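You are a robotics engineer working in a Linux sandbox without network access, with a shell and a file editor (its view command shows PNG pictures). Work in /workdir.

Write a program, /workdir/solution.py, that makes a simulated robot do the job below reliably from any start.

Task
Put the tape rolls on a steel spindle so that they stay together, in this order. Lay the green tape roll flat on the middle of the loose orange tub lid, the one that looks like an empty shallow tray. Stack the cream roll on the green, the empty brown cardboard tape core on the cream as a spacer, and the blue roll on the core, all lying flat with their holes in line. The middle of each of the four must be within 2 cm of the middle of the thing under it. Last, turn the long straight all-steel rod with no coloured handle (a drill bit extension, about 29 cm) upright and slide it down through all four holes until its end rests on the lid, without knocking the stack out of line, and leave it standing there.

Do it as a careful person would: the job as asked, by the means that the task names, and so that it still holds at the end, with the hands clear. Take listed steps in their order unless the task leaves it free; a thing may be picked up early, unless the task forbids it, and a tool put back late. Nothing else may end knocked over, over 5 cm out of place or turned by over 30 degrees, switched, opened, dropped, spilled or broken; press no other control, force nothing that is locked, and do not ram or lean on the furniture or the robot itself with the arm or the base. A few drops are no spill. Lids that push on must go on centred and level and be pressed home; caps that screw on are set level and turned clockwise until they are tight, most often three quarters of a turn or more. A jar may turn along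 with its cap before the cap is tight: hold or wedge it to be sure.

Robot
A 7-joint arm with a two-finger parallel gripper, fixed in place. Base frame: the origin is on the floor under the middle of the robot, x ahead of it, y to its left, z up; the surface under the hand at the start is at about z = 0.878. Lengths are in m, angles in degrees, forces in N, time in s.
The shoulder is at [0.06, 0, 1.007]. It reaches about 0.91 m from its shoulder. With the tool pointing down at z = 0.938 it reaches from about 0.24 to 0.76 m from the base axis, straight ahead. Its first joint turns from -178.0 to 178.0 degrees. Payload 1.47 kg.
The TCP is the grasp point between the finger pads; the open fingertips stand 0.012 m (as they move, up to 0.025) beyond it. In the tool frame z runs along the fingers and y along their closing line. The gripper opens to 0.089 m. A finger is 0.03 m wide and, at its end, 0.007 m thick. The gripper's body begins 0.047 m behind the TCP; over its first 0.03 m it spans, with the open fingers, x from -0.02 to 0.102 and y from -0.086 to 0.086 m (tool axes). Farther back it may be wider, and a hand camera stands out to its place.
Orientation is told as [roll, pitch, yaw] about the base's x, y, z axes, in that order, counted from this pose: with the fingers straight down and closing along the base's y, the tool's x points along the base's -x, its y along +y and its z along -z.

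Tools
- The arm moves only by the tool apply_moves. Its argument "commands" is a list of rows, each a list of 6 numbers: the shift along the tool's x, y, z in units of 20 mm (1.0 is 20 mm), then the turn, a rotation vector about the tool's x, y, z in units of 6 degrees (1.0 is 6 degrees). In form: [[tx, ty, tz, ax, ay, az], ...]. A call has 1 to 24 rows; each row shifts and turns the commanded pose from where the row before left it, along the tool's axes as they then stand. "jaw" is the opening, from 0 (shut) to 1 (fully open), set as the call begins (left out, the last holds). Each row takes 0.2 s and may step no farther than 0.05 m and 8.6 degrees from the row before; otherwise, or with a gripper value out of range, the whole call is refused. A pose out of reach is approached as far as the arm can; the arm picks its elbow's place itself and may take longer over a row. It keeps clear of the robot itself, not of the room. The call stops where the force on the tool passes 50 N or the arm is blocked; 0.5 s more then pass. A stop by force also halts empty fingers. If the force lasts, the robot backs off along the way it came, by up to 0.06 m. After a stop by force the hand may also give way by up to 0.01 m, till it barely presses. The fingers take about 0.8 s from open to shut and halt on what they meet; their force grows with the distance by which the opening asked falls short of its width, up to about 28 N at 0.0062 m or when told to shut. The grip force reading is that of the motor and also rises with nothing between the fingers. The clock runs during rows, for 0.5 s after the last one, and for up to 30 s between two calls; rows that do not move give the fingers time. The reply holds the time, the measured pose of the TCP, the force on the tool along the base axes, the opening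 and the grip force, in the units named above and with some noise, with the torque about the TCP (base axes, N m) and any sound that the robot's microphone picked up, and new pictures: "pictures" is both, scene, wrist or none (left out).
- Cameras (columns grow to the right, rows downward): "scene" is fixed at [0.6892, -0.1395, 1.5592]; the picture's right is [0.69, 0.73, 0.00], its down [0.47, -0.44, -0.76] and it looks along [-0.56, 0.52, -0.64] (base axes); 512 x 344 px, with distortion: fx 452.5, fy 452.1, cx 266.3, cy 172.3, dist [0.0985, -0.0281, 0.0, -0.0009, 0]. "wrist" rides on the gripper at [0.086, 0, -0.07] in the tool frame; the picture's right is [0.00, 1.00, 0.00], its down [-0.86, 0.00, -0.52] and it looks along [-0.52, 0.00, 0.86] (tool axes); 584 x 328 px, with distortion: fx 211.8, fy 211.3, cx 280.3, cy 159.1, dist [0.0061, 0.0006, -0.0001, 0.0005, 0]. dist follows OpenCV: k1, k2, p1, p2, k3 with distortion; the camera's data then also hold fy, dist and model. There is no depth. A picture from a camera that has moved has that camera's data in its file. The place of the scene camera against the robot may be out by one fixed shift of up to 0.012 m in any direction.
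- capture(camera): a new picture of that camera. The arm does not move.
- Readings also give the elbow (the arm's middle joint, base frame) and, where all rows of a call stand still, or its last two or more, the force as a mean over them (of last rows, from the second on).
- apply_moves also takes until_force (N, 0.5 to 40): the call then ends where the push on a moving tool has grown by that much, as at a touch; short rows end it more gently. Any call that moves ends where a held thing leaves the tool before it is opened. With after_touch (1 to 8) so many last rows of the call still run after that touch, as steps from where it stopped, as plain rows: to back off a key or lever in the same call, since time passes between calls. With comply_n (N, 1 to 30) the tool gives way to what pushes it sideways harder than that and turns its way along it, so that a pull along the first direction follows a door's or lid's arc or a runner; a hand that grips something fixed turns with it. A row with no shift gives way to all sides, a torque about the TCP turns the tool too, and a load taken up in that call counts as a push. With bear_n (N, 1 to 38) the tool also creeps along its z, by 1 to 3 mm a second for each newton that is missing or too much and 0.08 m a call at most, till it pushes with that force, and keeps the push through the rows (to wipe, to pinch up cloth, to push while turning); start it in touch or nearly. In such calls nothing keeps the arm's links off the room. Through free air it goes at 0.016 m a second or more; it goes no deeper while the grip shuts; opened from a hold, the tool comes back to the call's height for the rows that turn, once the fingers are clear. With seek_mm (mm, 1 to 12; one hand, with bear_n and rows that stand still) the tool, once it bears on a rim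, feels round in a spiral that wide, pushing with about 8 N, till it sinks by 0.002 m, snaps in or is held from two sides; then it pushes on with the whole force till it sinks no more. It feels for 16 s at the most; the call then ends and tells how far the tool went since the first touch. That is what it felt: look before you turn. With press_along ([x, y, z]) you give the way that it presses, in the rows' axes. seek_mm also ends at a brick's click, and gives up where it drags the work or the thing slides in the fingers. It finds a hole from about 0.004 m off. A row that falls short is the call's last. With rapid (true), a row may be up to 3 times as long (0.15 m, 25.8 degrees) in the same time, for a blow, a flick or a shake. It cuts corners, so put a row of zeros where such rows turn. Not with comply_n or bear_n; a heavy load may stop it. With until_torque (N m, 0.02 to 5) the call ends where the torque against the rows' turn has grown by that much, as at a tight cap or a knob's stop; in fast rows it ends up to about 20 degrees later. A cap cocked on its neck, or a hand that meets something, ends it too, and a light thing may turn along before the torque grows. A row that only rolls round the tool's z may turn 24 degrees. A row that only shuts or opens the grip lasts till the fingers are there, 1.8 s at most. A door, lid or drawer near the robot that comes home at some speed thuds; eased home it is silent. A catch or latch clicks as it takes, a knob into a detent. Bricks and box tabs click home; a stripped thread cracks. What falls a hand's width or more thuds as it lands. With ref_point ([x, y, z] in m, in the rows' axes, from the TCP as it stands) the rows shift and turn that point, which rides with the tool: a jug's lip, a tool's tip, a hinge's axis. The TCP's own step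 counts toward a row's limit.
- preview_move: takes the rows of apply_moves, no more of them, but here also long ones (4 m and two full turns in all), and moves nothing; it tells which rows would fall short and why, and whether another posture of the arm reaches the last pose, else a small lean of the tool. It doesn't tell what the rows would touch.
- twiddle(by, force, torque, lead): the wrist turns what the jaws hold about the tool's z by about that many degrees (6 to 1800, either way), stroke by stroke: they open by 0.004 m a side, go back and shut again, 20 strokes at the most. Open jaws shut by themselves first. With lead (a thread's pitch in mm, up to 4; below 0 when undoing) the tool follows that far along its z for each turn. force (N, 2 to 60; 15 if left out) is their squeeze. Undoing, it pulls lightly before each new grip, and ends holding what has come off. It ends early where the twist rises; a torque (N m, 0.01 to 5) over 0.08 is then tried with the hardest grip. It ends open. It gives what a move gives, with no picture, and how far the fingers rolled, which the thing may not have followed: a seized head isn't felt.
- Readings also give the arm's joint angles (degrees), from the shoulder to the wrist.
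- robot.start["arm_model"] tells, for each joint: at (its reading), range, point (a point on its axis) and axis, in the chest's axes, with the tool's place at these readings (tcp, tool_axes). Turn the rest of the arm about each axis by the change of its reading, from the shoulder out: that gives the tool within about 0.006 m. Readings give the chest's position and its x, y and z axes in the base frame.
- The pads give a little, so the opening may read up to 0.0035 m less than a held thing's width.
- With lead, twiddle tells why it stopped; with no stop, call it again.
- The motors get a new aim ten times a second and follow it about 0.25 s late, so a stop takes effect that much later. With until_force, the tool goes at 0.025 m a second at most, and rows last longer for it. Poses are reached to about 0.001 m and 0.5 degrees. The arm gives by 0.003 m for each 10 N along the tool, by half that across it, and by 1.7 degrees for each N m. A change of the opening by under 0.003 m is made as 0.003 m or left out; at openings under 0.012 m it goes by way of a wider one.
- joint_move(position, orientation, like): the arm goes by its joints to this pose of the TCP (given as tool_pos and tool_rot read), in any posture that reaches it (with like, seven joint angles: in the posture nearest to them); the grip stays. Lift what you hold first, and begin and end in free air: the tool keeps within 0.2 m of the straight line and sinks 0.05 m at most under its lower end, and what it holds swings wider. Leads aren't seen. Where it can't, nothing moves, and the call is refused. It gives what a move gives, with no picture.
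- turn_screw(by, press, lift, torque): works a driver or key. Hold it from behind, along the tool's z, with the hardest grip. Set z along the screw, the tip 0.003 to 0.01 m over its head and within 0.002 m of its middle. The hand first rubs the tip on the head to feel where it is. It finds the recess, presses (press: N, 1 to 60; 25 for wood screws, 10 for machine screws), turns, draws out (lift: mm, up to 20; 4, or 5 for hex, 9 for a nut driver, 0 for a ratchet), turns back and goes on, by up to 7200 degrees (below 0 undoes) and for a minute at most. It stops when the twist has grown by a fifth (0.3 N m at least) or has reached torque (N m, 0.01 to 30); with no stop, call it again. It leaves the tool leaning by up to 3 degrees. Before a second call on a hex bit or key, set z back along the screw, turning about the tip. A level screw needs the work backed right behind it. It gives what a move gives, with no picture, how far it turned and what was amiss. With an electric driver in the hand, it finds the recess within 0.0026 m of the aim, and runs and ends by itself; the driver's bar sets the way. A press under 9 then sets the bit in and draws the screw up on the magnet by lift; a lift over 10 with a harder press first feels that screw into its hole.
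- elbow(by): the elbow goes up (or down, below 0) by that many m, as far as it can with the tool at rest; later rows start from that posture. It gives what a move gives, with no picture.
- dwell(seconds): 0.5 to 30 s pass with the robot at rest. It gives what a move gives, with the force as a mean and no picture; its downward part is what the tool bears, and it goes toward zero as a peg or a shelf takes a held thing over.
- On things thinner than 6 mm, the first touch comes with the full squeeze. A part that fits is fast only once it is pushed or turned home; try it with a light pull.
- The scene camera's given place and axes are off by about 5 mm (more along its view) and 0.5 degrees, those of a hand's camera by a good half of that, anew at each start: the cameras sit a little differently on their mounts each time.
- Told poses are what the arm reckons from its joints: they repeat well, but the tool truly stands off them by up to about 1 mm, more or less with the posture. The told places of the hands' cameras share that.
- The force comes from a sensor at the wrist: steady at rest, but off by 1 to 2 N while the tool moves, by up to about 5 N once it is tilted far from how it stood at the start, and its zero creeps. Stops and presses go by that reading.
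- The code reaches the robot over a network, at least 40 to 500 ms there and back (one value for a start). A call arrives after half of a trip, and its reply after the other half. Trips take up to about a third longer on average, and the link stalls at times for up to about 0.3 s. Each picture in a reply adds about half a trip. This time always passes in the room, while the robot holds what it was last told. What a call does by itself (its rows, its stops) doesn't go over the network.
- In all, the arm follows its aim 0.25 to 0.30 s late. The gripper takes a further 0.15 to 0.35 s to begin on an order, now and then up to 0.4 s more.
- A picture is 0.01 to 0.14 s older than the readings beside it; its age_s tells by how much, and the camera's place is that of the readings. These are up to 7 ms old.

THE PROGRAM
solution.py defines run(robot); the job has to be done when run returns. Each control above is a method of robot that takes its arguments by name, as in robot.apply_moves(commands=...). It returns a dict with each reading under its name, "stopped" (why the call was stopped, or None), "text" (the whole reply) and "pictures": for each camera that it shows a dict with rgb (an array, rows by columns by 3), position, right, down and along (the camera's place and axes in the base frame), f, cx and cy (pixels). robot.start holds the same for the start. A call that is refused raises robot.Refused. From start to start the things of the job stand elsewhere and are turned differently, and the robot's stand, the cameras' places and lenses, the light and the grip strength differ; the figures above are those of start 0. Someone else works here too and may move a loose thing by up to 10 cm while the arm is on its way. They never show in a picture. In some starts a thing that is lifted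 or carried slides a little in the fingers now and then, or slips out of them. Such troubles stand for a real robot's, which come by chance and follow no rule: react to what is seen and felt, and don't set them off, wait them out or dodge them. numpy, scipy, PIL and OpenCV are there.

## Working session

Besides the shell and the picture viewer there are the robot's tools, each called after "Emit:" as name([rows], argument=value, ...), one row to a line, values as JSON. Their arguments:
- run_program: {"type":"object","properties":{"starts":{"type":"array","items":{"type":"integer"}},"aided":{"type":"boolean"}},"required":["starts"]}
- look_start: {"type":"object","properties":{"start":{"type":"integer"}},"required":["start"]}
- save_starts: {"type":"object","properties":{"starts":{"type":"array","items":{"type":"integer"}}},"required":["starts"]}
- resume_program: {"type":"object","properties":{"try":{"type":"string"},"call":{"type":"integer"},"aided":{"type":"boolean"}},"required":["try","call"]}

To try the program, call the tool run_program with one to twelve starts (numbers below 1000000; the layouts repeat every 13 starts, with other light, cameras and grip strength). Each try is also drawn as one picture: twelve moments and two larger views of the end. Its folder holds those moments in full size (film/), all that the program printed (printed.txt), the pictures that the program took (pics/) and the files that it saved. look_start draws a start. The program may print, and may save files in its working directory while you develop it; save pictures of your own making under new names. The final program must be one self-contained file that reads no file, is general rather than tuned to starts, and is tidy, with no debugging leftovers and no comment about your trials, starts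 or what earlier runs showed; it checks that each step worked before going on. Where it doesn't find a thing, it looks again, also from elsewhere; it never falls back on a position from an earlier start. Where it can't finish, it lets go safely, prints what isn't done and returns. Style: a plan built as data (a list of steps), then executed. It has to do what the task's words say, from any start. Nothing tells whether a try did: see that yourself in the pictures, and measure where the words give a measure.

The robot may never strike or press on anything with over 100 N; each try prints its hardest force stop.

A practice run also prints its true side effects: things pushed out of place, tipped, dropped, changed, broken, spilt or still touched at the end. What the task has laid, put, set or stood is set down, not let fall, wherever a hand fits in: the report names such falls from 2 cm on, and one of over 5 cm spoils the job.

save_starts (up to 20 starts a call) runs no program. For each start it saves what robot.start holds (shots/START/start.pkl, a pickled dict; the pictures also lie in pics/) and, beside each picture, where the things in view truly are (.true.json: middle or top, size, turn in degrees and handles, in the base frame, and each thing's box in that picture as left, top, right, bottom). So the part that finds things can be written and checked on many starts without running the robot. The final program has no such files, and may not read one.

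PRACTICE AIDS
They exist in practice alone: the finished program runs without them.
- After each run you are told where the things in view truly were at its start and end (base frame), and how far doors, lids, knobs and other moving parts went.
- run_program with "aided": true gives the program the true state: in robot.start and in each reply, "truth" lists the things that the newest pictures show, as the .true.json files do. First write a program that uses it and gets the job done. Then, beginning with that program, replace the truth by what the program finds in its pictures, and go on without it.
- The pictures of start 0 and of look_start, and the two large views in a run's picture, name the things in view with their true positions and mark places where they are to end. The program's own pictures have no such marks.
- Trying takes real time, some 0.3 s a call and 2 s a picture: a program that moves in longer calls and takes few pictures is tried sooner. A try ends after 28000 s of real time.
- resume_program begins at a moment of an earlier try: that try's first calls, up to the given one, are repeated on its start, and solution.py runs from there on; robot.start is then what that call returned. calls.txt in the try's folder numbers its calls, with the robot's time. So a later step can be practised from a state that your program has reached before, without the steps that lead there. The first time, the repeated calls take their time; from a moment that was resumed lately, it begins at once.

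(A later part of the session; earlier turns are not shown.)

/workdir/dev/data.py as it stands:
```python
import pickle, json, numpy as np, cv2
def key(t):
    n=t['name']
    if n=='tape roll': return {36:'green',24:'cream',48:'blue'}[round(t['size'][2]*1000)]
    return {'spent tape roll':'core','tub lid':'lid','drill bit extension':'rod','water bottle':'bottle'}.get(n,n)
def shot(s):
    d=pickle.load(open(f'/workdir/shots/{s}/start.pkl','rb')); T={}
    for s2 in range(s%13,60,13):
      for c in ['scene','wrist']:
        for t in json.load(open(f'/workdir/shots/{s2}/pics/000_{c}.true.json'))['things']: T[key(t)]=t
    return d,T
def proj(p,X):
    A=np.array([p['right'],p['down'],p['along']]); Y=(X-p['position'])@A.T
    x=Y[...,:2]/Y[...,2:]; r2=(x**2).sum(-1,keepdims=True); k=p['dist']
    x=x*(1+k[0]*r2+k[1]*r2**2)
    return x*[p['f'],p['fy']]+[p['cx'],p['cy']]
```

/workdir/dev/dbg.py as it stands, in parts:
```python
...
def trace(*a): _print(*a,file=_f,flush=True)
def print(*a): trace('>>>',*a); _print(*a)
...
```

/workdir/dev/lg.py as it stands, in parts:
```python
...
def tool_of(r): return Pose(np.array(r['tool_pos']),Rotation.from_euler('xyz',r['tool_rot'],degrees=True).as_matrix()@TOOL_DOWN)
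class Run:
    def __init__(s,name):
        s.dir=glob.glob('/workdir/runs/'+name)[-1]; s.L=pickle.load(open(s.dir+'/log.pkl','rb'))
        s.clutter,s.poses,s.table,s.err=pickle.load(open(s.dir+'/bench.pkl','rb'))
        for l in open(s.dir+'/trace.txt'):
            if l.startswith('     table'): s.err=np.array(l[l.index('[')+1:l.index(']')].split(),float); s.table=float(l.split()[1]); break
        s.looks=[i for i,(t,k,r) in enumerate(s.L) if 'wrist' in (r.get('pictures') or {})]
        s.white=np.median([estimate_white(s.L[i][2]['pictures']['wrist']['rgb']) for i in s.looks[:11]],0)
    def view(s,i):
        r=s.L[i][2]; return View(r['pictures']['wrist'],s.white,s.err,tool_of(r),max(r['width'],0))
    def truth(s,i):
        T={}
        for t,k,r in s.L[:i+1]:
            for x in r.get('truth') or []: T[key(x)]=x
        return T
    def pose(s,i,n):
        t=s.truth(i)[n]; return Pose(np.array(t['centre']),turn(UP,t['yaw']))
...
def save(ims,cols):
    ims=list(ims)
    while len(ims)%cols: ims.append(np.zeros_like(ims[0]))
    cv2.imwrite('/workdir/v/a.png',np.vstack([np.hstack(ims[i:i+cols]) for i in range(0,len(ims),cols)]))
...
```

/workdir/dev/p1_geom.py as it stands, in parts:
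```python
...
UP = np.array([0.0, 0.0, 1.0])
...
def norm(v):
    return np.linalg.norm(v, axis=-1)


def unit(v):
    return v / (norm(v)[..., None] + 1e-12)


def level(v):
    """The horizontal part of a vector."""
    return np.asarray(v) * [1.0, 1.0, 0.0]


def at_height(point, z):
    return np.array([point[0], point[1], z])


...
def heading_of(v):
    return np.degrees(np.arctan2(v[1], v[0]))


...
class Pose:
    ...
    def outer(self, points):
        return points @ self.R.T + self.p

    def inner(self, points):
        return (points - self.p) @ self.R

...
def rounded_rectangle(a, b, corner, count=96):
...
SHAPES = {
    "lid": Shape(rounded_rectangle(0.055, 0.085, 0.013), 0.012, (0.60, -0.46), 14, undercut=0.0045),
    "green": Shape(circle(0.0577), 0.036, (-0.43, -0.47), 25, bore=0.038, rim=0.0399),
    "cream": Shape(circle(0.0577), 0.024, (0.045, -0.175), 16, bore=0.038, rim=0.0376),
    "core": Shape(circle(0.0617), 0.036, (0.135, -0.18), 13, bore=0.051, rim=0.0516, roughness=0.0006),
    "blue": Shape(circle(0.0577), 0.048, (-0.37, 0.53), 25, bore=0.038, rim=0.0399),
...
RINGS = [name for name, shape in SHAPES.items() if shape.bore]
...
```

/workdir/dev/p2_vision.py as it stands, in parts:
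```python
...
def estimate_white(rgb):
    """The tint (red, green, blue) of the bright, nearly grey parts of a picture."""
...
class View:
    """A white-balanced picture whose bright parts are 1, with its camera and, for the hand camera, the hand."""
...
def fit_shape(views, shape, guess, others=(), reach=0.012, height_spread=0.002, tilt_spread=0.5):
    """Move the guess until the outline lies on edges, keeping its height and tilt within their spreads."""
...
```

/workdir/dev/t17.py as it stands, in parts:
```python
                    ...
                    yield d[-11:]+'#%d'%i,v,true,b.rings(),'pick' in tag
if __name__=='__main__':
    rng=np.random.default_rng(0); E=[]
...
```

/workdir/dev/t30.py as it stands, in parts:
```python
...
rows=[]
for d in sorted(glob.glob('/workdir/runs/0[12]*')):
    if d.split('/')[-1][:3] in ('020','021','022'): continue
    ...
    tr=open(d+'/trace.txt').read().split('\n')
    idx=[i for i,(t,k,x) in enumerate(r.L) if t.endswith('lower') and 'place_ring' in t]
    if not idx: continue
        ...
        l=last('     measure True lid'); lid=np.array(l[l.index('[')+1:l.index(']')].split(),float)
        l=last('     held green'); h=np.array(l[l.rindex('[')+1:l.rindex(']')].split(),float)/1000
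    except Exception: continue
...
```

```bash
cd /workdir/dev && cat > t31.py <<'E'
from lg import *
import copy
cases=[]
for d in sorted(glob.glob('/workdir/runs/0[12]*')):
    if d.split('/')[-1][:3] in ('020','021','022'): continue
    try: r=Run(d.split('/')[-1])
    except Exception: continue
    idx=[i for i,(t,k,x) in enumerate(r.L) if t.endswith('lower') and 'place_ring' in t]
    if not idx: continue
    i=idx[0]
    T=r.truth(i)
    if 'lid' not in T: continue
    looks=[j for j in r.looks if j<i][-2:]
    tr=open(d+'/trace.txt').read().split('\n'); k=[j for j,l in enumerate(tr) if l.startswith('#%d '%i)][0]
    try:
        l=[l for l in tr[:k] if l.startswith('     held green')][-1]; h=np.array(l[l.rindex('[')+1:l.rindex(']')].split(),float)/1000
    except Exception: continue
    cases.append(dict(name=d.split('/')[-1],views=[r.view(j) for j in looks],tags=[r.L[j][0] for j in looks],h=h,lid=r.pose(i,'lid'),tool=tool_of(r.L[i][2]),green=np.array(T['green']['centre']),table=r.table,after=r.truth(i+4)['green'],
       rings=[(n,r.pose(i,n)) for n in RINGS if n!='green' and n in T]))
print(len(cases),cases[0]['tags'])
import pickle
for c in cases:
    c['views']=[v.__dict__|dict(told=(v.told.p,v.told.R),camera=(v.camera.p,v.camera.R),tool=(v.tool.p,v.tool.R)) for v in c['views']]
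    c['lid']=(c['lid'].p,c['lid'].R); c['tool']=(c['tool'].p,c['tool'].R); c['rings']=[(n,p.p,p.R) for n,p in c['rings']]
pickle.dump(cases,open('lidviews.pkl','wb'))
E
time python t31.py
cat > t32.py <<'E'
from lg import *
import dataclasses
def load():
    cases=pickle.load(open('lidviews.pkl','rb'))
    for c in cases:
        vs=[]
        for d in c['views']:
            v=View.__new__(View); v.__dict__.update(d); v.told=Pose(*d['told']); v.camera=Pose(*d['camera']); v.tool=Pose(*d['tool']); vs.append(v)
        c['views']=vs; c['lid']=Pose(*c['lid']); c['tool']=Pose(*c['tool']); c['rings']=[(n,Pose(p,R)) for n,p,R in c['rings']]
    return cases
cases=load()
def stats(which,shape,hs,label=''):
    rows=[]
    for c in cases:
        tool,h=c['tool'],c['h']
        B=np.array([unit(level(tool.R[:,0])),unit(level(tool.R@(h*[0,1,0]))),UP])
        v=c['views'][which]
        others=c['rings']+[('green',Pose(v.tool.outer(h),np.eye(3)))]
        g=Pose(at_height(c['lid'].p+[0.001,-0.001,0],c['table']+0.006),c['lid'].R)
        f=fit_shape([v],shape,g,others,height_spread=hs,reach=0.012 if which==0 else 0.006)
        ring=tool.outer(h)-c['green']; lid=f.pose.p-c['lid'].p
        across=c['lid'].R[:,0]
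        rows.append(np.r_[B@lid*1000,(B@(lid-ring))[:2]*1000,abs(across@(lid-ring))*1000,f.support,f.count])
    R=np.array(rows); print(label,which,hs,'mean',R.mean(0).round(2),'sd',R.std(0).round(2),'max across',R[:,5].max().round(1)); return R
if __name__=='__main__':
    np.set_printoptions(precision=2)
    for u in (0.0045,0.002,0.007):
        for which in (0,1):
            for hs in (0.008,0.002,0.0005):
                stats(which,dataclasses.replace(SHAPES['lid'],undercut=u),hs,'u%.4f'%u)
E
time python t32.py
```

```text
36 ['stack_ring/place_ring/look_at_load/look', 'stack_ring/place_ring/look_at_load/look']
u0.0045 0 0.008 mean [ 0.54 -1.39 -0.02  0.95 -1.85  1.29  0.97 66.78] sd [0.69 1.08 0.58 1.02 1.25 0.8  0.02 1.96] max across 3.6
u0.0045 0 0.002 mean [ 0.61 -1.17  0.17  1.02 -1.64  1.34  0.97 66.53] sd [0.71 1.01 0.48 1.03 1.16 0.81 0.02 2.17] max across 3.6
u0.0045 0 0.0005 mean [ 0.71 -0.93  0.51  1.11 -1.4   1.42  0.96 65.78] sd [0.72 1.02 0.37 1.06 1.16 0.83 0.02 2.22] max across 3.7
u0.0045 1 0.008 mean [ 0.57 -0.83  0.29  0.98 -1.29  1.25  0.98 47.67] sd [0.72 0.92 0.45 1.03 1.07 0.84 0.02 2.64] max across 3.8
u0.0045 1 0.002 mean [ 0.59 -0.83  0.37  0.99 -1.29  1.27  0.98 47.61] sd [0.72 0.91 0.41 1.04 1.07 0.85 0.02 2.58] max across 3.8
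u0.0045 1 0.0005 mean [ 0.63 -0.83  0.55  1.04 -1.3   1.31  0.98 47.31] sd [0.73 0.9  0.36 1.06 1.05 0.86 0.02 2.73] max across 4.0
u0.0020 0 0.008 mean [ 0.06 -2.03 -0.5   0.47 -2.5   1.02  0.96 66.89] sd [0.72 1.13 0.71 1.04 1.29 0.76 0.02 2.08] max across 3.1
u0.0020 0 0.002 mean [ 0.17 -1.63 -0.15  0.58 -2.09  1.07  0.97 67.  ] sd [0.71 1.09 0.54 1.03 1.24 0.76 0.02 2.19] max across 3.2
u0.0020 0 0.0005 mean [ 0.32 -1.05  0.48  0.73 -1.51  1.16  0.96 66.25] sd [0.72 0.99 0.36 1.04 1.13 0.78 0.02 2.36] max across 3.4
u0.0020 1 0.008 mean [-0.08 -0.68  0.28  0.32 -1.14  0.87  0.99 47.53] sd [0.73 0.95 0.43 1.03 1.1  0.67 0.01 2.66] max across 3.0
u0.0020 1 0.002 mean [-0.08 -0.68  0.34  0.33 -1.15  0.88  0.99 47.5 ] sd [0.73 0.95 0.41 1.04 1.1  0.68 0.01 2.64] max across 3.0
u0.0020 1 0.0005 mean [-0.04 -0.7   0.54  0.37 -1.16  0.89  0.99 47.42] sd [0.73 0.93 0.36 1.05 1.08 0.7  0.01 2.64] max across 3.1
u0.0070 0 0.008 mean [ 1.02 -0.82  0.43  1.43 -1.28  1.66  0.96 65.86] sd [0.76 1.03 0.57 1.07 1.19 0.95 0.01 2.08] max across 3.9
u0.0070 0 0.002 mean [ 1.03 -0.81  0.45  1.44 -1.27  1.67  0.96 65.86] sd [0.76 1.03 0.51 1.07 1.18 0.95 0.01 2.  ] max across 4.0
u0.0070 0 0.0005 mean [ 1.07 -0.77  0.56  1.48 -1.24  1.69  0.95 65.58] sd [0.76 1.06 0.38 1.09 1.21 0.95 0.02 2.11] max across 4.1
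u0.0070 1 0.008 mean [ 1.27 -0.97  0.36  1.67 -1.43  1.86  0.91 44.31] sd [0.73 0.91 0.49 1.06 1.05 1.01 0.02 2.47] max across 4.7
u0.0070 1 0.002 mean [ 1.28 -0.96  0.44  1.69 -1.42  1.88  0.91 44.28] sd [0.73 0.9  0.42 1.06 1.05 1.01 0.02 2.35] max across 4.7
u0.0070 1 0.0005 mean [ 1.3  -0.96  0.57  1.71 -1.43  1.91  0.9  44.03] sd [0.74 0.9  0.37 1.08 1.04 1.01 0.02 2.43] max across 4.8
real	0m5.550s
user	0m4.937s
sys	0m0.709s

real	0m12.786s
user	0m12.841s
sys	0m0.103s
```

```bash
cd /workdir/dev && cat > t33.py <<'E'
from t32 import *
np.set_printoptions(precision=2)
for u in (0.0,0.001,0.002,0.003):
    for a,b in ((0.055,0.085),(0.0545,0.0845),(0.0555,0.0855)):
        stats(1,dataclasses.replace(SHAPES['lid'],undercut=u,outline=rounded_rectangle(a,b,0.013)),0.004,'u%.4f a%.4f'%(u,a))
rows=[]
for c in cases:
    tool,h,v=c['tool'],c['h'],c['views'][1]
    B=np.array([unit(level(tool.R[:,0])),unit(level(tool.R@(h*[0,1,0]))),UP])
    out=[]
    for hs,ts in ((0.03,20),(0.004,2),(0.002,0.5)):
        f=fit_shape([v],SHAPES['green'],Pose(v.tool.outer(h),np.eye(3)),height_spread=hs,tilt_spread=ts)
        hv=v.tool.inner(f.pose.p)
        out+=list(B@(tool.outer(hv)-c['green'])*1000)
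    lid=fit_shape([v],dataclasses.replace(SHAPES['lid'],undercut=0.002),Pose(at_height(c['lid'].p,c['table']+0.006),c['lid'].R),c['rings']+[('green',Pose(v.tool.outer(h),np.eye(3)))],height_spread=0.004,reach=0.006)
    rows.append(np.r_[B@(tool.outer(h)-c['green'])*1000,out,B@(lid.pose.p-c['lid'].p)*1000,c['after']['tilt']])
R=np.array(rows); print(R.mean(0)); print(R.std(0))
for k in (0,3,6,9):
    d=R[:,12:14]-R[:,k:k+2]; print(k,'relative',d.mean(0),d.std(0))
print(R.round(1))
E
python t33.py
```

```text
u0.0000 a0.0550 1 0.004 mean [-0.57 -0.58  0.4  -0.16 -1.05  0.82  0.99 47.03] sd [0.75 0.98 0.42 1.05 1.13 0.61 0.01 2.49] max across 2.4
u0.0000 a0.0545 1 0.004 mean [ 0.11 -0.87  1.1   0.51 -1.34  0.95  0.99 47.25] sd [0.75 0.97 0.43 1.05 1.12 0.72 0.01 2.61] max across 3.2
u0.0000 a0.0555 1 0.004 mean [-1.24 -0.29 -0.29 -0.83 -0.75  1.06  0.98 46.61] sd [0.75 0.98 0.41 1.04 1.13 0.72 0.02 2.28] max across 2.5
u0.0010 a0.0550 1 0.004 mean [-0.32 -0.62  0.35  0.08 -1.09  0.82  0.99 47.31] sd [0.74 0.96 0.42 1.04 1.12 0.63 0.01 2.62] max across 2.7
u0.0010 a0.0545 1 0.004 mean [ 0.35 -0.92  1.06  0.75 -1.39  1.08  0.99 47.56] sd [0.74 0.96 0.43 1.05 1.11 0.79 0.01 2.69] max across 3.5
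u0.0010 a0.0555 1 0.004 mean [-0.99 -0.33 -0.35 -0.59 -0.8   0.93  0.99 46.97] sd [0.74 0.97 0.41 1.03 1.12 0.68 0.01 2.5 ] max across 2.3
u0.0020 a0.0550 1 0.004 mean [-0.08 -0.68  0.3   0.33 -1.14  0.87  0.99 47.53] sd [0.73 0.95 0.42 1.03 1.1  0.68 0.01 2.66] max across 3.0
u0.0020 a0.0545 1 0.004 mean [ 0.58 -0.98  1.02  0.99 -1.44  1.26  0.99 47.75] sd [0.73 0.95 0.44 1.04 1.1  0.84 0.01 2.69] max across 3.7
u0.0020 a0.0555 1 0.004 mean [-0.75 -0.38 -0.4  -0.34 -0.85  0.86  0.99 47.22] sd [0.73 0.96 0.41 1.03 1.11 0.62 0.01 2.64] max across 2.2
u0.0030 a0.0550 1 0.004 mean [ 0.17 -0.74  0.28  0.57 -1.2   0.97  0.99 47.75] sd [0.72 0.94 0.43 1.03 1.09 0.75 0.01 2.67] max across 3.3
u0.0030 a0.0545 1 0.004 mean [ 0.83 -1.04  0.99  1.24 -1.5   1.46  0.99 47.81] sd [0.73 0.93 0.45 1.04 1.09 0.89 0.01 2.68] max across 4.1
u0.0030 a0.0555 1 0.004 mean [-0.49 -0.44 -0.42 -0.08 -0.9   0.81  0.99 47.47] sd [0.72 0.95 0.41 1.02 1.1  0.62 0.01 2.64] max across 2.5
[-0.41  0.46 -0.63 -1.13 -1.03 -0.62 -1.13 -1.05 -0.65 -1.15 -1.01 -0.97 -0.08 -0.68  0.3   0.97]
[0.85 0.41 0.8  1.15 0.71 0.8  1.12 0.7  0.79 1.06 0.72 0.76 0.73 0.95 0.42 1.98]
0 relative [ 0.33 -1.14] [1.03 1.1 ]
3 relative [1.05 0.35] [0.83 0.63]
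6 relative [1.05 0.37] [0.82 0.63]
9 relative [1.07 0.34] [0.78 0.63]
[[-0.5  1.5 -0.1 -0.8 -0.9 -0.1 -0.9 -0.9 -0.2 -1.1 -0.7 -0.7  0.3 -1.1  0.7  0. ]
 [-0.1  0.2 -0.7 -1.7 -1.  -0.7 -1.6 -1.  -0.7 -1.7 -1.  -0.9 -0.6 -1.   0.2  5. ]
 [-0.   1.1 -0.7 -3.5  0.  -0.5 -3.3 -0.1 -0.5 -2.9 -0.3 -0.5 -1.4  0.1  0.3  0. ]
 [ 0.1  0.1 -0.6 -2.1 -0.7 -0.6 -2.1 -0.8 -0.6 -1.8 -0.9 -0.9 -1.1  0.   0.4  0. ]
 [ 0.1  0.5  0.1  0.2 -1.5  0.1  0.2 -1.5  0.1  0.7 -1.9 -0.3  0.2 -0.4  0.8  5. ]
 [-2.7  0.4 -1.9 -3.1 -0.5 -1.9 -3.1 -0.5 -2.  -3.  -0.6 -2.  -0.3 -0.8 -0.5  0. ]
 [-0.6 -0.  -1.2 -2.4 -0.4 -1.2 -2.4 -0.4 -1.2 -2.4 -0.5 -1.3 -0.9 -0.  -0.2  0. ]
 [ 0.4  0.6  0.2 -2.1  0.2  0.1 -2.1  0.2  0.1 -2.2  0.1 -0.1 -1.1 -0.3  1.2  0. ]
 [ 0.2 -0.  -0.5 -2.  -0.6 -0.6 -2.  -0.6 -0.6 -1.8 -0.7 -0.6  0.3  0.2  0.4  0. ]
 [-0.5  0.6 -0.2 -0.3 -1.5 -0.1 -0.3 -1.5 -0.2 -0.3 -1.5 -0.4 -0.1 -2.2  0.3  0. ]
 [ 0.1  0.3  0.  -0.1 -2.  -0.  -0.3 -2.  -0.1 -0.5 -1.8 -0.5  1.1 -2.9 -0.2  0. ]
 [ 0.2 -0.  -0.6 -0.  -2.1 -0.6  0.  -2.1 -0.6  0.2 -2.2 -0.8  0.  -1.2  0.4  5. ]
 [-0.6  0.4 -0.5  0.6 -0.9 -0.5  0.6 -1.  -0.5  0.2 -0.3 -1.7 -0.5 -0.   0.   0. ]
 [-0.2  0.5 -0.8 -1.4 -0.5 -0.8 -1.4 -0.5 -0.8 -1.3 -0.6 -0.9 -1.3 -0.1  0.1  0. ]
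 [-0.2  0.4  0.  -1.4 -1.1  0.1 -1.4 -1.2  0.1 -1.3 -1.3 -0.2 -0.6 -0.8  0.8  0. ]
 [-0.2  0.5 -0.7 -1.  -1.  -0.7 -1.  -1.  -0.7 -1.3 -0.7 -1.3 -0.4 -0.2  0.5  0. ]
 [-3.8  0.5 -2.9 -3.8 -0.  -2.9 -3.8 -0.  -3.  -3.7 -0.2 -3.3 -0.9 -0.3 -0.4  0. ]
 [-0.4  0.6  1.2 -0.1  0.4  1.1 -0.2  0.4  1.  -0.5  0.8  0.2  1.2  1.8  1.3  0. ]
 [-0.3 -0.1 -2.2 -2.  -1.3 -2.2 -2.  -1.3 -2.2 -2.  -1.4 -2.3  0.1 -0.1 -0.2  0. ]
 [-1.2  0.5  0.3 -0.4 -0.9  0.3 -0.4 -0.9  0.3 -0.4 -0.8 -0.2  0.5 -1.1  0.5  5. ]
 [ 0.3  0.5 -0.9 -1.2 -0.5 -0.9 -1.1 -0.6 -0.9 -1.  -0.6 -1.  -0.2  0.5 -0.1  0. ]
 [ 0.2 -0.2  0.1 -1.8 -0.7  0.  -1.8 -0.8  0.  -1.7 -0.9 -0.  -0.3  0.   0.5  0. ]
 [-0.5  0.2 -0.9 -0.7 -2.1 -0.9 -1.  -2.  -1.  -1.4 -1.9 -1.4  0.6 -0.6  0.4  0. ]
 [-0.3 -0.2 -1.4 -1.2 -1.9 -1.3 -1.4 -1.9 -1.5 -1.8 -1.8 -2.  -0.6 -0.5 -0.2  0. ]
 [-0.9  1.2 -0.6 -1.5 -1.3 -0.7 -1.4 -1.3 -0.7 -1.3 -1.3 -1.1 -0.6 -0.9  0.6  5. ]
 [-0.   0.8 -0.6  1.2 -0.8 -0.6  1.1 -0.8 -0.6  0.9 -0.7 -0.9  0.8 -0.  -0.1  5. ]
 [-0.6  0.7  0.2 -1.8 -1.2  0.2 -1.8 -1.2  0.2 -1.9 -1.2  0.1 -0.6 -1.3  1.1  0. ]
 [ 0.6  0.6 -1.3 -2.4 -0.4 -0.7 -2.4 -0.4 -0.7 -2.2 -0.5 -1.1 -0.9 -0.8  0.4  0. ]
 [-0.9  0.2 -0.5 -0.4 -0.6 -0.6 -0.4 -0.6 -0.6 -0.6 -0.6 -1.1  0.7 -0.7  0.1  0. ]
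 [-1.   1.  -0.1 -0.8 -1.4 -0.1 -0.9 -1.4 -0.2 -1.2 -1.3 -0.5 -0.3 -1.3  0.3  0. ]
 [ 0.5  0.5 -0.7 -0.1 -2.8 -0.8  0.  -2.8 -0.8  0.1 -2.7 -1.3  1.3 -2.8  0.4  0. ]
 [-0.3  0.9 -0.2  1.3 -1.  -0.2  1.2 -1.  -0.3  0.8 -0.5 -1.3  0.9 -0.3  0.4  5. ]
 [-0.5 -0.4  0.  -0.6 -1.4 -0.  -0.6 -1.4 -0.  -0.5 -1.4 -0.2  0.3 -0.8  0.5  0. ]
 [-1.2  1.  -0.1 -1.1 -1.7 -0.1 -1.1 -1.7 -0.2 -1.4 -1.4 -1.   0.  -1.5  0.3  0. ]
 [ 0.8  0.8 -2.4 -1.  -2.3 -2.5 -0.9 -2.4 -2.4 -0.5 -2.5 -2.6  1.  -3.  -0.3  0. ]
 [-0.7  0.4 -1.2 -1.1 -0.6 -1.2 -1.  -0.7 -1.2 -0.9 -0.7 -1.4  0.5  0.  -0.1  0. ]]
```

```bash
cd /workdir/dev && cat > t34.py <<'E'
from t32 import *
np.set_printoptions(precision=2)
rows=[]
for c in cases:
    tool,h,v=c['tool'],c['h'],c['views'][1]
    across=c['lid'].R[:,0]
    true=across@(c['green']-c['lid'].p)*1000
    ring=fit_shape([v],SHAPES['green'],Pose(v.tool.outer(h),np.eye(3)),height_spread=0.004,tilt_spread=2)
    out=[]
    for u in (0.0045,0.002,0.0):
        lid=fit_shape([v],dataclasses.replace(SHAPES['lid'],undercut=u),Pose(at_height(c['lid'].p,c['table']+0.006),c['lid'].R),c['rings']+[('green',Pose(v.tool.outer(h),np.eye(3)))],height_spread=0.004,reach=0.006)
        hv=v.tool.inner(ring.pose.p)
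        out.append(across@((lid.pose.p-c['lid'].p)-(tool.outer(hv)-c['green']))*1000)
    rows.append([true,c['after']['tilt'],(c['after']['yaw']-heading_of(across))%45,*out])
R=np.array(rows); R=R[np.argsort(np.abs(R[:,0]))]; print(R.round(1)); print(np.abs(R).mean(0),np.abs(R).max(0),np.sqrt((R**2).mean(0)))
E
python t34.py
```

```text
[[-0.   0.  23.  -1.4 -0.5  0. ]
 [-0.   0.  12.  -1.4 -0.8 -0.3]
 [-0.   0.  44.  -1.4 -1.1 -0.8]
 [ 0.7  0.   4.  -0.6 -0.   0.4]
 [ 0.7  0.  23.   1.2  0.6  0.1]
 [-0.7  0.  10.  -1.5 -0.8 -0.3]
 [-0.7  0.  21.  -1.8 -1.  -0.4]
 [-0.7  0.  11.  -2.8 -2.  -1.4]
 [-0.7  0.  22.  -2.5 -1.6 -0.9]
 [-0.7  5.  22.  -1.8 -1.  -0.5]
 [-0.7  0.  11.  -0.9 -0.3  0.2]
 [-0.8  0.  14.  -2.1 -1.3 -0.8]
 [-1.1  0.  41.   1.6  1.   0.6]
 [-1.1  0.   0.   2.1  1.5  1.1]
 [ 1.1  0.  11.   1.4  0.7  0.1]
 [ 1.4  0.  26.   1.8  1.2  0.8]
 [ 1.4  0.   9.   1.5  0.9  0.4]
 [-1.4  0.  43.  -1.9 -1.8 -1.8]
 [-1.4  5.  24.  -0.5  0.3  0.9]
 [-1.4  0.  19.  -2.2 -1.4 -0.8]
 [-1.4  5.  26.  -0.3  0.3  0.8]
 [-1.4  0.  20.   0.4  1.2  1.6]
 [-1.4  5.  22.  -0.3  0.4  0.9]
 [-1.4  5.  21.  -0.4  0.3  0.9]
 [-1.4  0.  44.  -2.2 -1.8 -1.5]
 [-1.4  0.  11.  -1.2 -0.7 -0.3]
 [-1.4  0.  28.  -2.7 -2.  -1.4]
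 [-1.4  0.  30.  -2.  -1.3 -0.7]
 [-1.6  0.  15.  -1.9 -1.2 -0.7]
 [-2.1  0.  34.  -3.4 -2.7 -2.3]
 [-2.1  0.  10.  -1.7 -1.1 -0.7]
 [ 2.8  0.  10.   1.8  1.2  0.7]
 [-2.8  0.   8.  -3.7 -2.9 -2.3]
 [-2.8  0.  33.  -1.9 -0.9 -0.3]
 [-2.8  5.  22.  -1.5 -0.7 -0.1]
 [-3.5  5.  26.  -1.7 -0.9 -0.3]]
[ 1.35  0.97 20.83  1.66  1.09  0.79] [ 3.54  5.   44.    3.74  2.93  2.34] [ 1.58  2.2  23.62  1.83  1.27  0.98]
```

```bash
cd /workdir/runs && ls | tail -30; d=$(ls -d *271828* | tail -1); echo $d; cat $d/printed.txt; ls $d; sed -n 1,140p $d/calls.txt | cut -c1-170
```

```text
020_start67
020_start68
020_start69
020_start70
020_start71
021_start1001
021_start1002
021_start1003
021_start1004
021_start1005
021_start1006
021_start1007
021_start1008
021_start1009
021_start1010
021_start1011
021_start1013
022_start140229
022_start271828
022_start314159
022_start404040
022_start52417
022_start577215
022_start618033
022_start707106
022_start83106
022_start866025
022_start912345
022_start987654
023_start271828
023_start271828
Done.
bench.pkl
calls.txt
film
film.png
log.pkl
pics
printed.txt
solution.py
trace.txt
1 0.8 s apply_moves
2 1.8 s apply_moves
3 4.9 s apply_moves
4 7.0 s joint_move
5 7.8 s apply_moves
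6 9.2 s apply_moves
7 10.0 s apply_moves
8 11.4 s apply_moves
9 12.3 s apply_moves
10 16.9 s joint_move
11 17.9 s apply_moves
12 19.2 s apply_moves
13 20.1 s apply_moves
14 21.5 s apply_moves
15 22.4 s apply_moves
16 26.9 s joint_move
17 27.8 s apply_moves
18 29.2 s apply_moves
19 30.1 s apply_moves
20 31.4 s apply_moves
21 32.3 s apply_moves
22 49.5 s apply_moves
23 50.4 s apply_moves
24 52.0 s apply_moves
25 52.9 s apply_moves
26 54.2 s apply_moves
27 56.2 s apply_moves
28 59.5 s apply_moves
29 60.5 s apply_moves
30 62.2 s apply_moves
31 63.5 s apply_moves
32 64.3 s apply_moves
33 65.7 s apply_moves
34 68.7 s apply_moves
35 69.6 s apply_moves
36 71.8 s apply_moves
37 72.7 s apply_moves
38 73.9 s apply_moves
39 77.9 s apply_moves
40 78.8 s apply_moves
41 80.7 s apply_moves
42 82.8 s apply_moves
43 83.6 s apply_moves
44 86.0 s apply_moves
45 86.8 s apply_moves
46 88.4 s apply_moves
47 89.3 s apply_moves
48 90.5 s apply_moves
49 93.3 s apply_moves
50 94.8 s apply_moves
51 96.1 s apply_moves
52 97.0 s apply_moves
53 98.3 s apply_moves
54 100.9 s apply_moves
55 101.7 s apply_moves
56 103.9 s apply_moves
57 104.8 s apply_moves
58 106.0 s apply_moves
59 110.3 s apply_moves
60 111.1 s apply_moves
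61 112.9 s apply_moves
62 115.0 s apply_moves
63 115.9 s apply_moves
64 118.5 s apply_moves
65 119.4 s apply_moves
66 121.0 s apply_moves
67 121.8 s apply_moves
68 123.0 s apply_moves
69 125.9 s apply_moves
70 127.6 s apply_moves
71 128.9 s apply_moves
72 129.7 s apply_moves
73 131.1 s apply_moves
74 134.8 s apply_moves
75 135.6 s apply_moves
76 137.8 s apply_moves
77 138.7 s apply_moves
78 139.9 s apply_moves
79 143.8 s apply_moves
80 144.7 s apply_moves
81 146.3 s apply_moves
82 148.5 s apply_moves
83 149.4 s apply_moves
84 153.1 s apply_moves
85 153.9 s apply_moves
86 155.5 s apply_moves
87 156.3 s apply_moves
88 157.5 s apply_moves
89 160.6 s apply_moves
90 162.3 s apply_moves
91 163.5 s apply_moves
92 164.4 s apply_moves
93 165.7 s apply_moves
94 168.4 s apply_moves
95 169.3 s apply_moves
96 171.6 s apply_moves
97 172.5 s apply_moves
98 173.8 s apply_moves
99 178.2 s apply_moves
100 179.1 s apply_moves
101 180.7 s apply_moves
102 182.8 s apply_moves
103 183.7 s apply_moves
104 185.3 s apply_moves
105 187.1 s apply_moves
106 188.0 s apply_moves
107 193.5 s apply_moves
108 194.4 s apply_moves
109 198.1 s apply_moves
110 199.2 s apply_moves
111 200.0 s apply_moves
112 201.8 s apply_moves
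113 202.7 s apply_moves
114 204.0 s apply_moves
115 206.4 s apply_moves
116 209.7 s apply_moves
117 210.8 s apply_moves
118 211.8 s apply_moves
119 213.5 s apply_moves
120 214.8 s apply_moves
121 216.1 s apply_moves
122 221.6 s apply_moves
123 223.5 s apply_moves
124 226.8 s apply_moves
125 227.7 s apply_moves
126 229.6 s apply_moves
127 232.7 s apply_moves
128 238.1 s apply_moves
129 241.6 s apply_moves
130 244.7 s apply_moves
131 246.4 s apply_moves
132 249.1 s apply_moves
133 250.2 s apply_moves
134 251.8 s apply_moves
135 252.7 s apply_moves
```

```bash
cd /workdir/runs && grep -nE "green|lid|place_ring/touch_down/lower|/take " 023_start271828/trace.txt | grep -v covered | cut -c1-190 | head -90
```

```text
24:        lid [0.3046 0.2903 0.8992] tilt 0.0 err [ 0.6  0.3 -3.8] true tilt 0
25:        green [0.3967 0.1696 0.9127] tilt 0.0 err [ 0.7 -0.4 -3.3] true tilt 0
35:     measure True green [0.396  0.1697 0.9132] tilt 0.0 err [ 0.  -0.3 -2.8] true tilt 0
38:     measure True green [0.396  0.1694 0.9133] tilt 0.0 err [-0.  -0.6 -2.7] true tilt 0
40:#27 stack_ring/pick_ring/take 56.2 [0.3621, 0.139, 0.9377] [0.0, 0.0, 131.4] F [0.2, 0.0, 0.1] w 0.0424 0.0 q [39, -26, -13, 146, -7, 59, 79]  
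43:#29 stack_ring/pick_ring/take 60.5 [0.3616, 0.139, 0.9282] [0.1, 0.0, 130.9] F [0.2, 0.3, -0.1] w 0.0424 0.1 q [38, -25, -13, 147, -6, 58, 79]  
45:     * true green [0.396, 0.168, 0.916] 44.0 0
46:#31 stack_ring/pick_ring/take 63.5 [0.3611, 0.1386, 0.9435] [0.2, 0.0, 130.9] F [0.2, 0.0, -1.4] w 0.0248 28.2 q [38, -26, -12, 145, -6, 61, 79]  
47:     * true green [0.395, 0.168, 0.931] 44.0 0
49:     held green [0.3953 0.1683 0.9294] tilt 0.2 err [ 0.3  0.3 -0.6] true tilt 0 in hand [  0.  -45.3  13.6]
53:     * true green [0.396, 0.168, 0.935] 44.0 0
55:     * true green [0.337, 0.411, 0.953] 78.0 1
57:     held green [0.337  0.4106 0.9517] tilt 0.4 err [-0.   0.6 -1.3] true tilt 1 in hand [  0.  -45.3  14. ]
58:     measure True lid [0.3047 0.2887 0.9027] tilt 0.0 err [ 0.7 -1.3 -0.3] true tilt 0
61:     * true green [0.306, 0.288, 0.948] 78.0 0
63:     held green [0.3055 0.2889 0.9465] tilt 0.2 err [-0.5 -0.1 -1.5] true tilt 0 in hand [  0.  -45.3  14.3]
64:     still lid True 0.96 51 [0.4 0.5 0.2]
66:     * true green [0.305, 0.288, 0.94] 78.0 0
67:#39 stack_ring/place_ring/touch_down/lower 77.9 [0.2932, 0.2449, 0.9399] [-0.2, 0.3, 164.5] F [-0.1, 0.2, 0.6] w 0.0248 27.8 q [50, -24, -3, 145, -2, 59, 63] stopped in row 17: the force 
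68:     * true green [0.306, 0.288, 0.927] 78.0 1
73:     measure True green [0.307  0.2875 0.9281] tilt 0.0 err [ 1.  -0.5  1.1] true tilt 0
88:#49 stack_ring/pick_ring/take 93.3 [0.1633, 0.2941, 0.9271] [0.0, 0.0, 179.9] F [0.0, 0.1, 0.1] w 0.0412 0.1 q [60, -30, 10, 151, 6, 58, 66]  
90:#51 stack_ring/pick_ring/take 96.1 [0.1635, 0.2939, 0.9421] [0.1, 0.0, 179.9] F [0.4, 0.0, -0.8] w 0.0235 28.4 q [61, -30, 9, 149, 5, 61, 66]  
102:     measure True green [0.3073 0.2881 0.9277] tilt 0.0 err [1.3 0.1 0.7] true tilt 0
108:     still green True 0.92 45 [0.2 0.2 0.1]
111:#59 stack_ring/place_ring/touch_down/lower 110.3 [0.3451, 0.2628, 0.9766] [-0.1, 0.5, -123.8] F [0.2, 0.1, 1.0] w 0.0212 27.7 q [61, -17, -17, 132, -5, 64, -9] stopped in row 18: the for
132:#69 stack_ring/pick_ring/take 125.9 [0.5251, 0.2354, 0.9283] [0.2, -0.2, -140.6] F [-0.2, 0.4, 0.3] w 0.0315 0.0 q [51, 13, -26, 109, 6, 60, -17]  
135:#71 stack_ring/pick_ring/take 128.9 [0.5256, 0.2354, 0.9431] [0.2, -0.2, -140.6] F [0.0, 0.2, -0.1] w 0.0115 28.0 q [51, 12, -26, 107, 6, 62, -17]  
156:#79 stack_ring/place_ring/touch_down/lower 143.8 [0.3517, 0.2534, 0.9996] [0.1, -0.2, -129.2] F [0.0, 0.0, 0.7] w 0.0115 28.5 q [59, -18, -16, 129, -6, 68, -5] stopped in row 16: the for
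177:#89 stack_ring/pick_ring/take 160.6 [0.5204, 0.4086, 0.9385] [-0.3, 0.1, -60.0] F [0.1, 0.2, 0.2] w 0.0416 0.1 q [53, 31, -16, 80, 8, 70, -83]  
179:#91 stack_ring/pick_ring/take 163.5 [0.5203, 0.4084, 0.9539] [-0.4, 0.1, -60.0] F [0.2, 0.3, -2.0] w 0.0221 27.9 q [53, 31, -15, 78, 8, 73, -83]  
200:#99 stack_ring/place_ring/touch_down/lower 178.2 [0.2755, 0.2612, 1.0465] [0.0, -0.1, -48.9] F [0.1, 0.2, -1.0] w 0.0204 27.9 q [62, -28, -9, 130, -4, 78, -76] stopped in row 19: the for
236:#118 stand_rod/pick_rod/take 211.8 [0.3931, 0.4149, 0.9232] [0.3, -0.3, 111.6] F [0.1, 0.3, -0.1] w 0.0357 0.0 q [55, 14, -5, 106, 2, 60, 118]  
238:#120 stand_rod/pick_rod/take 214.8 [0.3927, 0.4148, 0.9378] [0.3, -0.1, 111.6] F [0.1, 0.3, -1.3] w 0.0092 28.2 q [55, 13, -5, 105, 2, 62, 118]  
```

```bash
cd /workdir/runs && for s in 271828 140229 314159; do echo $s; python - $s <<'E'
import json,glob,sys,numpy as np
for f in sorted(glob.glob('022_start%s/pics/*wrist.json'%sys.argv[1]))[11:36]:
    j=json.load(open(f)); j=j.get('camera',j)
    r=np.array(j['right']); print(f.split('/')[-1][:3],np.round(j['position'],3),round(np.degrees(np.arctan2(r[1],r[0])),1))
E
done 2>&1 | head -90
```

```text
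271828
029 [0.419 0.075 1.075] -139.6
031 [0.419 0.075 1.036] -139.6
040 [0.419 0.074 1.013] -139.5
044 [0.382 0.379 1.035] -83.5
046 [0.397 0.255 1.03 ] -83.0
050 [0.397 0.254 1.01 ] -83.4
054 [0.397 0.254 1.09 ] -83.5
056 [0.391 0.263 1.093] -83.3
059 [0.393 0.26  1.053] -83.3
065 [0.396 0.258 1.026] -83.4
069 [0.342 0.4   1.04 ] -60.8
071 [0.405 0.292 1.029] -60.8
075 [0.406 0.291 1.01 ] -60.8
078 [0.405 0.291 1.089] -60.8
081 [0.4   0.298 1.091] -60.9
083 [0.402 0.295 1.051] -60.9
089 [0.404 0.293 1.026] -60.9
093 [0.384 0.378 1.036] -83.3
095 [0.4   0.254 1.031] -83.2
101 [0.401 0.252 1.091] -83.7
103 [0.249 0.293 1.077] -90.6
106 [0.25  0.294 1.037] -90.6
112 [0.249 0.293 1.012] -90.6
115 [0.295 0.404 1.068] -34.1
119 [0.399 0.333 1.064] -34.1
140229
028 [0.418 0.076 1.076] -138.1
030 [0.418 0.075 1.036] -138.6
039 [0.419 0.075 1.013] -138.1
043 [0.414 0.325 1.035] -115.9
045 [0.363 0.212 1.03 ] -115.4
049 [0.361 0.21  1.009] -115.8
052 [0.362 0.21  1.089] -115.7
055 [0.353 0.219 1.094] -115.8
057 [0.356 0.216 1.054] -116.3
064 [0.358 0.214 1.029] -115.7
067 [0.394 0.364 1.036] -93.2
070 [0.389 0.238 1.032] -93.2
074 [0.389 0.237 1.011] -93.1
077 [0.388 0.236 1.091] -93.1
080 [0.247 0.296 1.077] -90.1
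082 [0.248 0.295 1.037] -90.0
088 [0.249 0.295 1.013] -89.8
092 [0.286 0.402 1.073] -33.7
094 [0.391 0.334 1.069] -33.7
098 [0.388 0.33  1.053] -33.4
101 [0.385 0.327 1.132] -33.5
104 [0.59  0.292 1.077] -49.6
106 [0.591 0.292 1.038] -50.1
112 [0.59  0.292 1.012] -49.6
115 [0.305 0.4   1.094] -38.3
314159
029 [0.382 0.109 1.072] -139.8
031 [0.383 0.109 1.032] -139.8
040 [0.382 0.109 1.014] -139.8
044 [0.383 0.356 1.037] -117.6
047 [0.327 0.244 1.031] -117.5
052 [0.326 0.244 1.011] -117.0
055 [0.326 0.243 1.09 ] -117.3
058 [0.316 0.25  1.094] -117.2
060 [0.319 0.248 1.055] -117.2
067 [0.322 0.246 1.03 ] -117.3
071 [0.363 0.395 1.042] -94.6
073 [0.355 0.269 1.033] -95.0
077 [0.355 0.269 1.012] -94.6
080 [0.356 0.269 1.091] -94.6
083 [0.239 0.524 1.078] -2.7
085 [0.239 0.524 1.038] -2.7
091 [0.239 0.523 1.012] -2.7
095 [0.262 0.435 1.072] -36.2
097 [0.362 0.362 1.068] -36.2
101 [0.363 0.362 1.046] -36.7
104 [0.363 0.362 1.125] -36.7
107 [0.557 0.326 1.079] -50.1
109 [0.558 0.325 1.039] -50.1
115 [0.559 0.325 1.013] -50.6
118 [0.279 0.432 1.096] -39.2
```

```bash
cd /workdir/dev && cat > t35.py <<'E'
from lg import *
import json
from PIL import Image
d='/workdir/runs/022_start271828/pics/'
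ims=[]
for n in ('046','054','056','071','078','081','095','101','103'):
    rgb=np.array(Image.open(d+n+'_wrist.png').convert('RGB')); j=json.load(open(d+n+'_wrist.json')); j=j.get('camera',j); j['rgb']=rgb
    v=View(j,estimate_white(rgb),np.zeros(6))
    f=fit_shape([v],SHAPES['green'],Pose(np.array([0.305,0.289,0.927 if n not in('046','071','095') else 0.947]),np.eye(3)),height_spread=0.03,tilt_spread=20)
    print(n,np.round(f.pose.p*1000,1),round(f.pose.tilt,1),round(heading_of(f.pose.R[:,2])),round(f.support,2),f.count)
    ims.append(rgb[...,::-1].copy())
save(ims,3)
E
python t35.py
```

```text
046 [302.1 292.5 944.2] 1.0 65 0.76 110
054 [306.4 292.  921.7] 4.8 133 0.94 136
056 [306.3 291.9 921.3] 4.9 132 0.94 135
071 [302.9 290.8 943.4] 1.7 74 0.76 110
078 [306.4 289.7 921.5] 4.9 135 0.94 136
081 [306.4 289.5 921.2] 4.9 134 0.93 134
095 [306.3 291.7 943.1] 1.8 62 0.77 111
101 [309.9 291.5 921.4] 4.9 129 0.95 137
103 [309.8 292.2 921.5] 1.7 148 1.0 13
```

View /workdir/v/a.png

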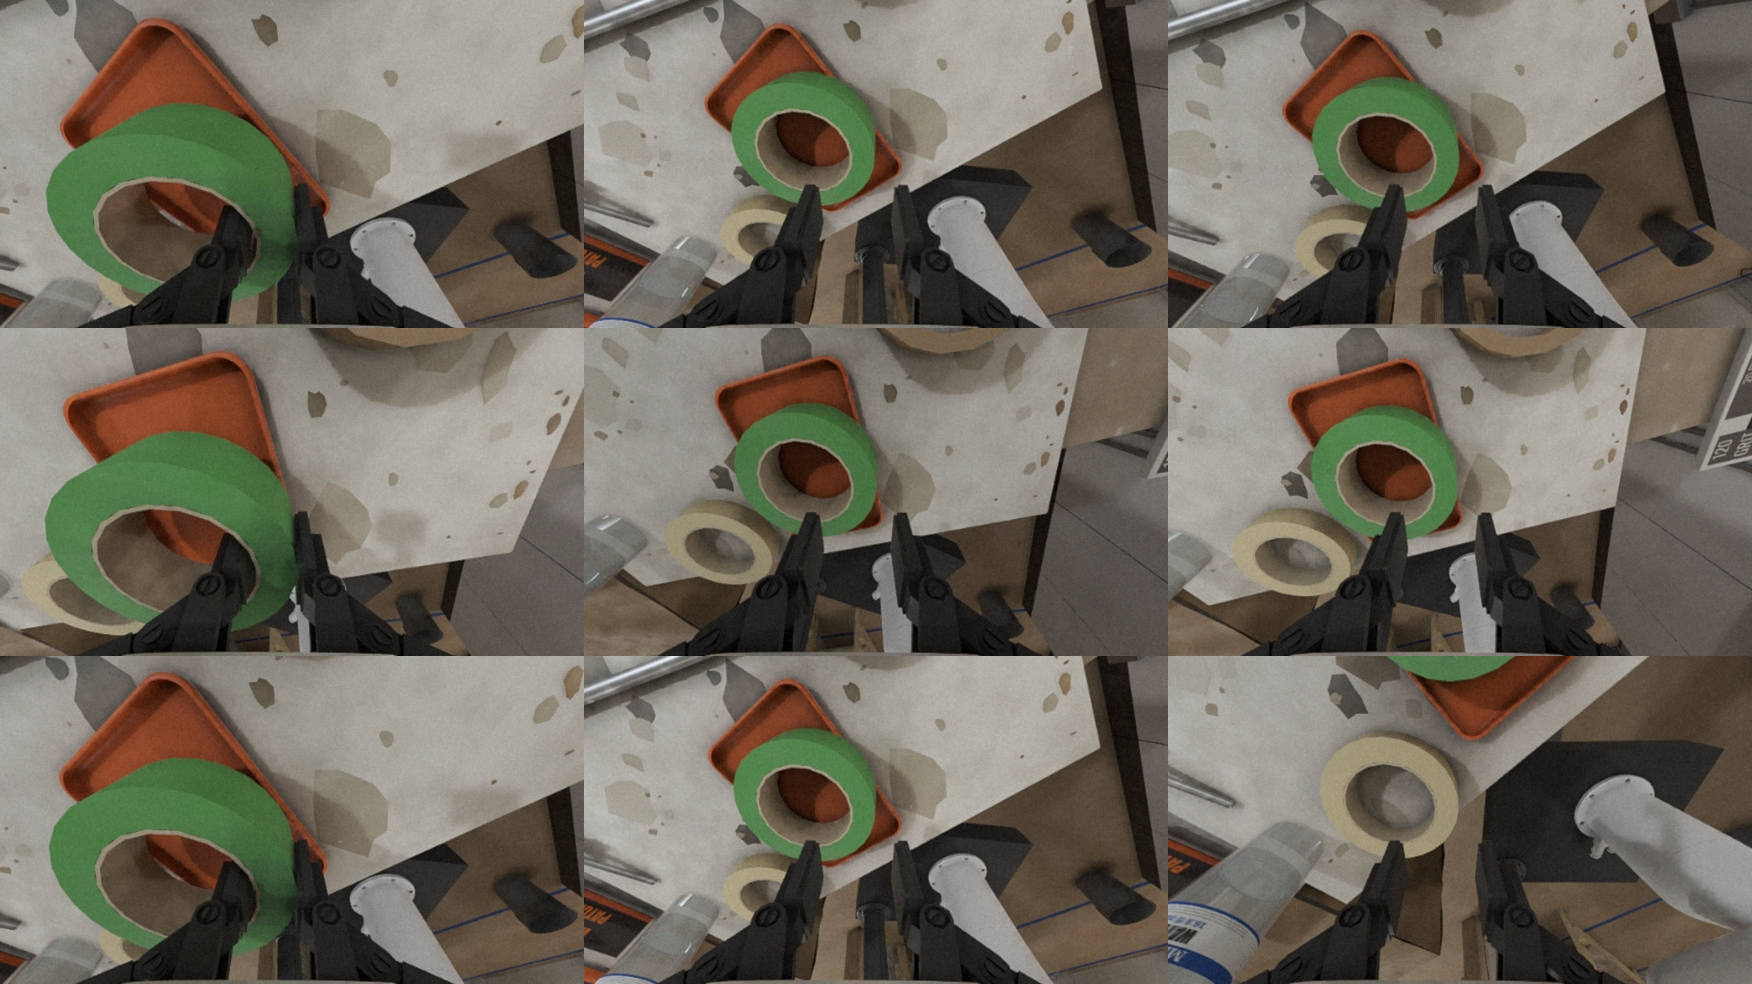

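```bash
cd /workdir/dev && cat > t36.py <<'E'
from lg import *
import dataclasses
np.set_printoptions(precision=2)
rows={n:[] for n in RINGS}; BASE=dict(green='lid',cream='green',core='cream',blue='core')
def vec(l): return np.array(l[l.index('[')+1:l.index(']')].split(),float)
SHAPES['lid']=dataclasses.replace(SHAPES['lid'],undercut=float(sys.argv[1]))
for d in sorted(glob.glob('/workdir/runs/0[12]*')):
    if d.split('/')[-1][:3] in ('020','021','022'): continue
    try: r=Run(d.split('/')[-1])
    except Exception: continue
    tr=open(d+'/trace.txt').read().split('\n')
    for i in [i for i,(t,k,x) in enumerate(r.L) if t.endswith('lower') and 'place_ring' in t and not r.L[i-1][0].endswith('lower')]:
        k=[j for j,l in enumerate(tr) if l.startswith('#%d '%i)][0]
        try:
            l=[l for l in tr[:k] if l.startswith('     held ')][-1]; name=l.split()[1]; h=np.array(l[l.rindex('[')+1:l.rindex(']')].split(),float)/1000
            base=BASE[name]; bp=vec([l for l in tr[:k] if l.startswith('     measure True '+base)][-1])
            T=r.truth(i); true=np.array(T[name]['centre'])-T[base]['centre']
        except Exception: continue
        if T[name]['tilt']>3: continue
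        v=r.view([j for j in r.looks if j<i][-1]); tool=tool_of(r.L[i][2])
        B=np.array([unit(level(tool.R[:,0])),unit(level(tool.R@(h*[0,1,0])))])
        poses={n:r.pose(i,n) for n in SHAPES if n in T}; poses[name]=Pose(v.tool.outer(h),np.eye(3)); poses[base]=Pose(bp,poses[base].R)
        fits=[fit_shape([v],SHAPES[n],poses[n],[(m,p) for m,p in poses.items() if m not in(n,'lid')],reach=0.006,height_spread=0.004) for n in (base,name)]
        c=level((fits[0].pose.p-bp)-(fits[1].pose.p-poses[name].p))
        rows[name].append(np.r_[B@true*1000,B@(true+c)*1000,fits[0].good,fits[1].good,fits[0].count,fits[1].count])
for n,R in rows.items():
    R=np.array(R); g=R[(R[:,4]>0)&(R[:,5]>0)]
    print(n,len(R),len(g),'mean',g.mean(0),'sd',g.std(0)[:4],'max before',norm(g[:,:2]).max().round(1),'after',norm(g[:,2:4]).max().round(1))
E
python t36.py 0.002; python t36.py 0.0
```

```text
green 44 44 mean [ 1.14 -1.69  1.22  0.52  1.    1.   48.05 81.23] sd [1.03 1.14 0.72 0.68] max before 4.5 after 2.7
cream 36 36 mean [ 1.16 -1.25  1.84  0.33  1.    1.   45.97 85.64] sd [0.71 0.91 0.95 0.54] max before 4.2 after 3.5
core 39 39 mean [ 1.73 -0.7   1.06 -1.34  1.    1.   61.72 90.41] sd [4.87 1.69 4.85 1.84] max before 30.0 after 30.5
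blue 35 35 mean [ 0.5  -1.25  2.09 -0.05  1.    1.   40.37 79.63] sd [0.89 0.92 0.85 0.63] max before 3.2 after 5.0
green 44 44 mean [ 1.14 -1.69  0.75  0.65  1.    1.   47.45 81.23] sd [1.03 1.14 0.74 0.75] max before 4.5 after 2.5
cream 36 36 mean [ 1.16 -1.25  1.84  0.33  1.    1.   45.97 85.64] sd [0.71 0.91 0.95 0.54] max before 4.2 after 3.5
core 39 39 mean [ 1.73 -0.7   1.06 -1.34  1.    1.   61.72 90.41] sd [4.87 1.69 4.85 1.84] max before 30.0 after 30.5
blue 35 35 mean [ 0.5  -1.25  2.09 -0.05  1.    1.   40.37 79.63] sd [0.89 0.92 0.85 0.63] max before 3.2 after 5.0
```

```bash
cd /workdir/dev && cat > t37.py <<'E'
from lg import *
import dataclasses
np.set_printoptions(precision=2)
us=(0.0045,0.003,0.0015,0.0); rows={}
for d in sorted(glob.glob('/workdir/runs/01[5-9]*'))[:26]:
    try: r=Run(d.split('/')[-1])
    except Exception: continue
    for j in r.looks:
        T=r.truth(j); tag=r.L[j][0]
        kind='survey' if 'survey' in tag else 'inspect' if 'inspect' in tag else None
        if not kind or 'lid' not in T: continue
        v=r.view(j); others=[(n,r.pose(j,n)) for n in RINGS if n in T]; L=r.pose(j,'lid')
        out=[]
        for u in us:
            f=fit_shape([v],dataclasses.replace(SHAPES['lid'],undercut=u),L,others,height_spread=0.03)
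            out.append([f.support,f.count,norm(level(f.pose.p-L.p))*1000,(f.pose.p-L.p)[2]*1000])
        if out[0][1]>25: rows.setdefault(kind,[]).append(out)
for k,R in rows.items():
    R=np.array(R); print(k,len(R))
    for i,u in enumerate(us): print(u,R[:,i].mean(0),R[:,i].std(0),R[:,i,0].min())
E
python t37.py
```

```text
survey 128
0.0045 [ 1.   94.52  1.36 -0.52] [0.01 5.65 0.98 1.09] 0.9375
0.003 [ 1.   94.31  1.54 -0.95] [0.01 5.73 1.01 1.35] 0.9166666666666666
0.0015 [ 0.99 93.83  1.82 -1.48] [0.03 6.1  1.17 1.8 ] 0.8333333333333334
0.0 [ 0.97 91.98  2.09 -1.97] [0.06 7.81 1.41 2.36] 0.6666666666666666
inspect 16
0.0045 [ 0.92 55.38  1.59 -0.21] [0.03 5.01 0.76 1.31] 0.875
0.003 [ 0.91 54.69  1.31 -0.27] [0.03 5.06 0.8  1.57] 0.847457627118644
0.0015 [ 0.89 53.94  1.23 -0.22] [0.03 4.97 0.91 1.59] 0.8305084745762712
0.0 [ 0.89 53.31  1.41 -0.12] [0.03 4.78 1.02 1.57] 0.8166666666666667
```

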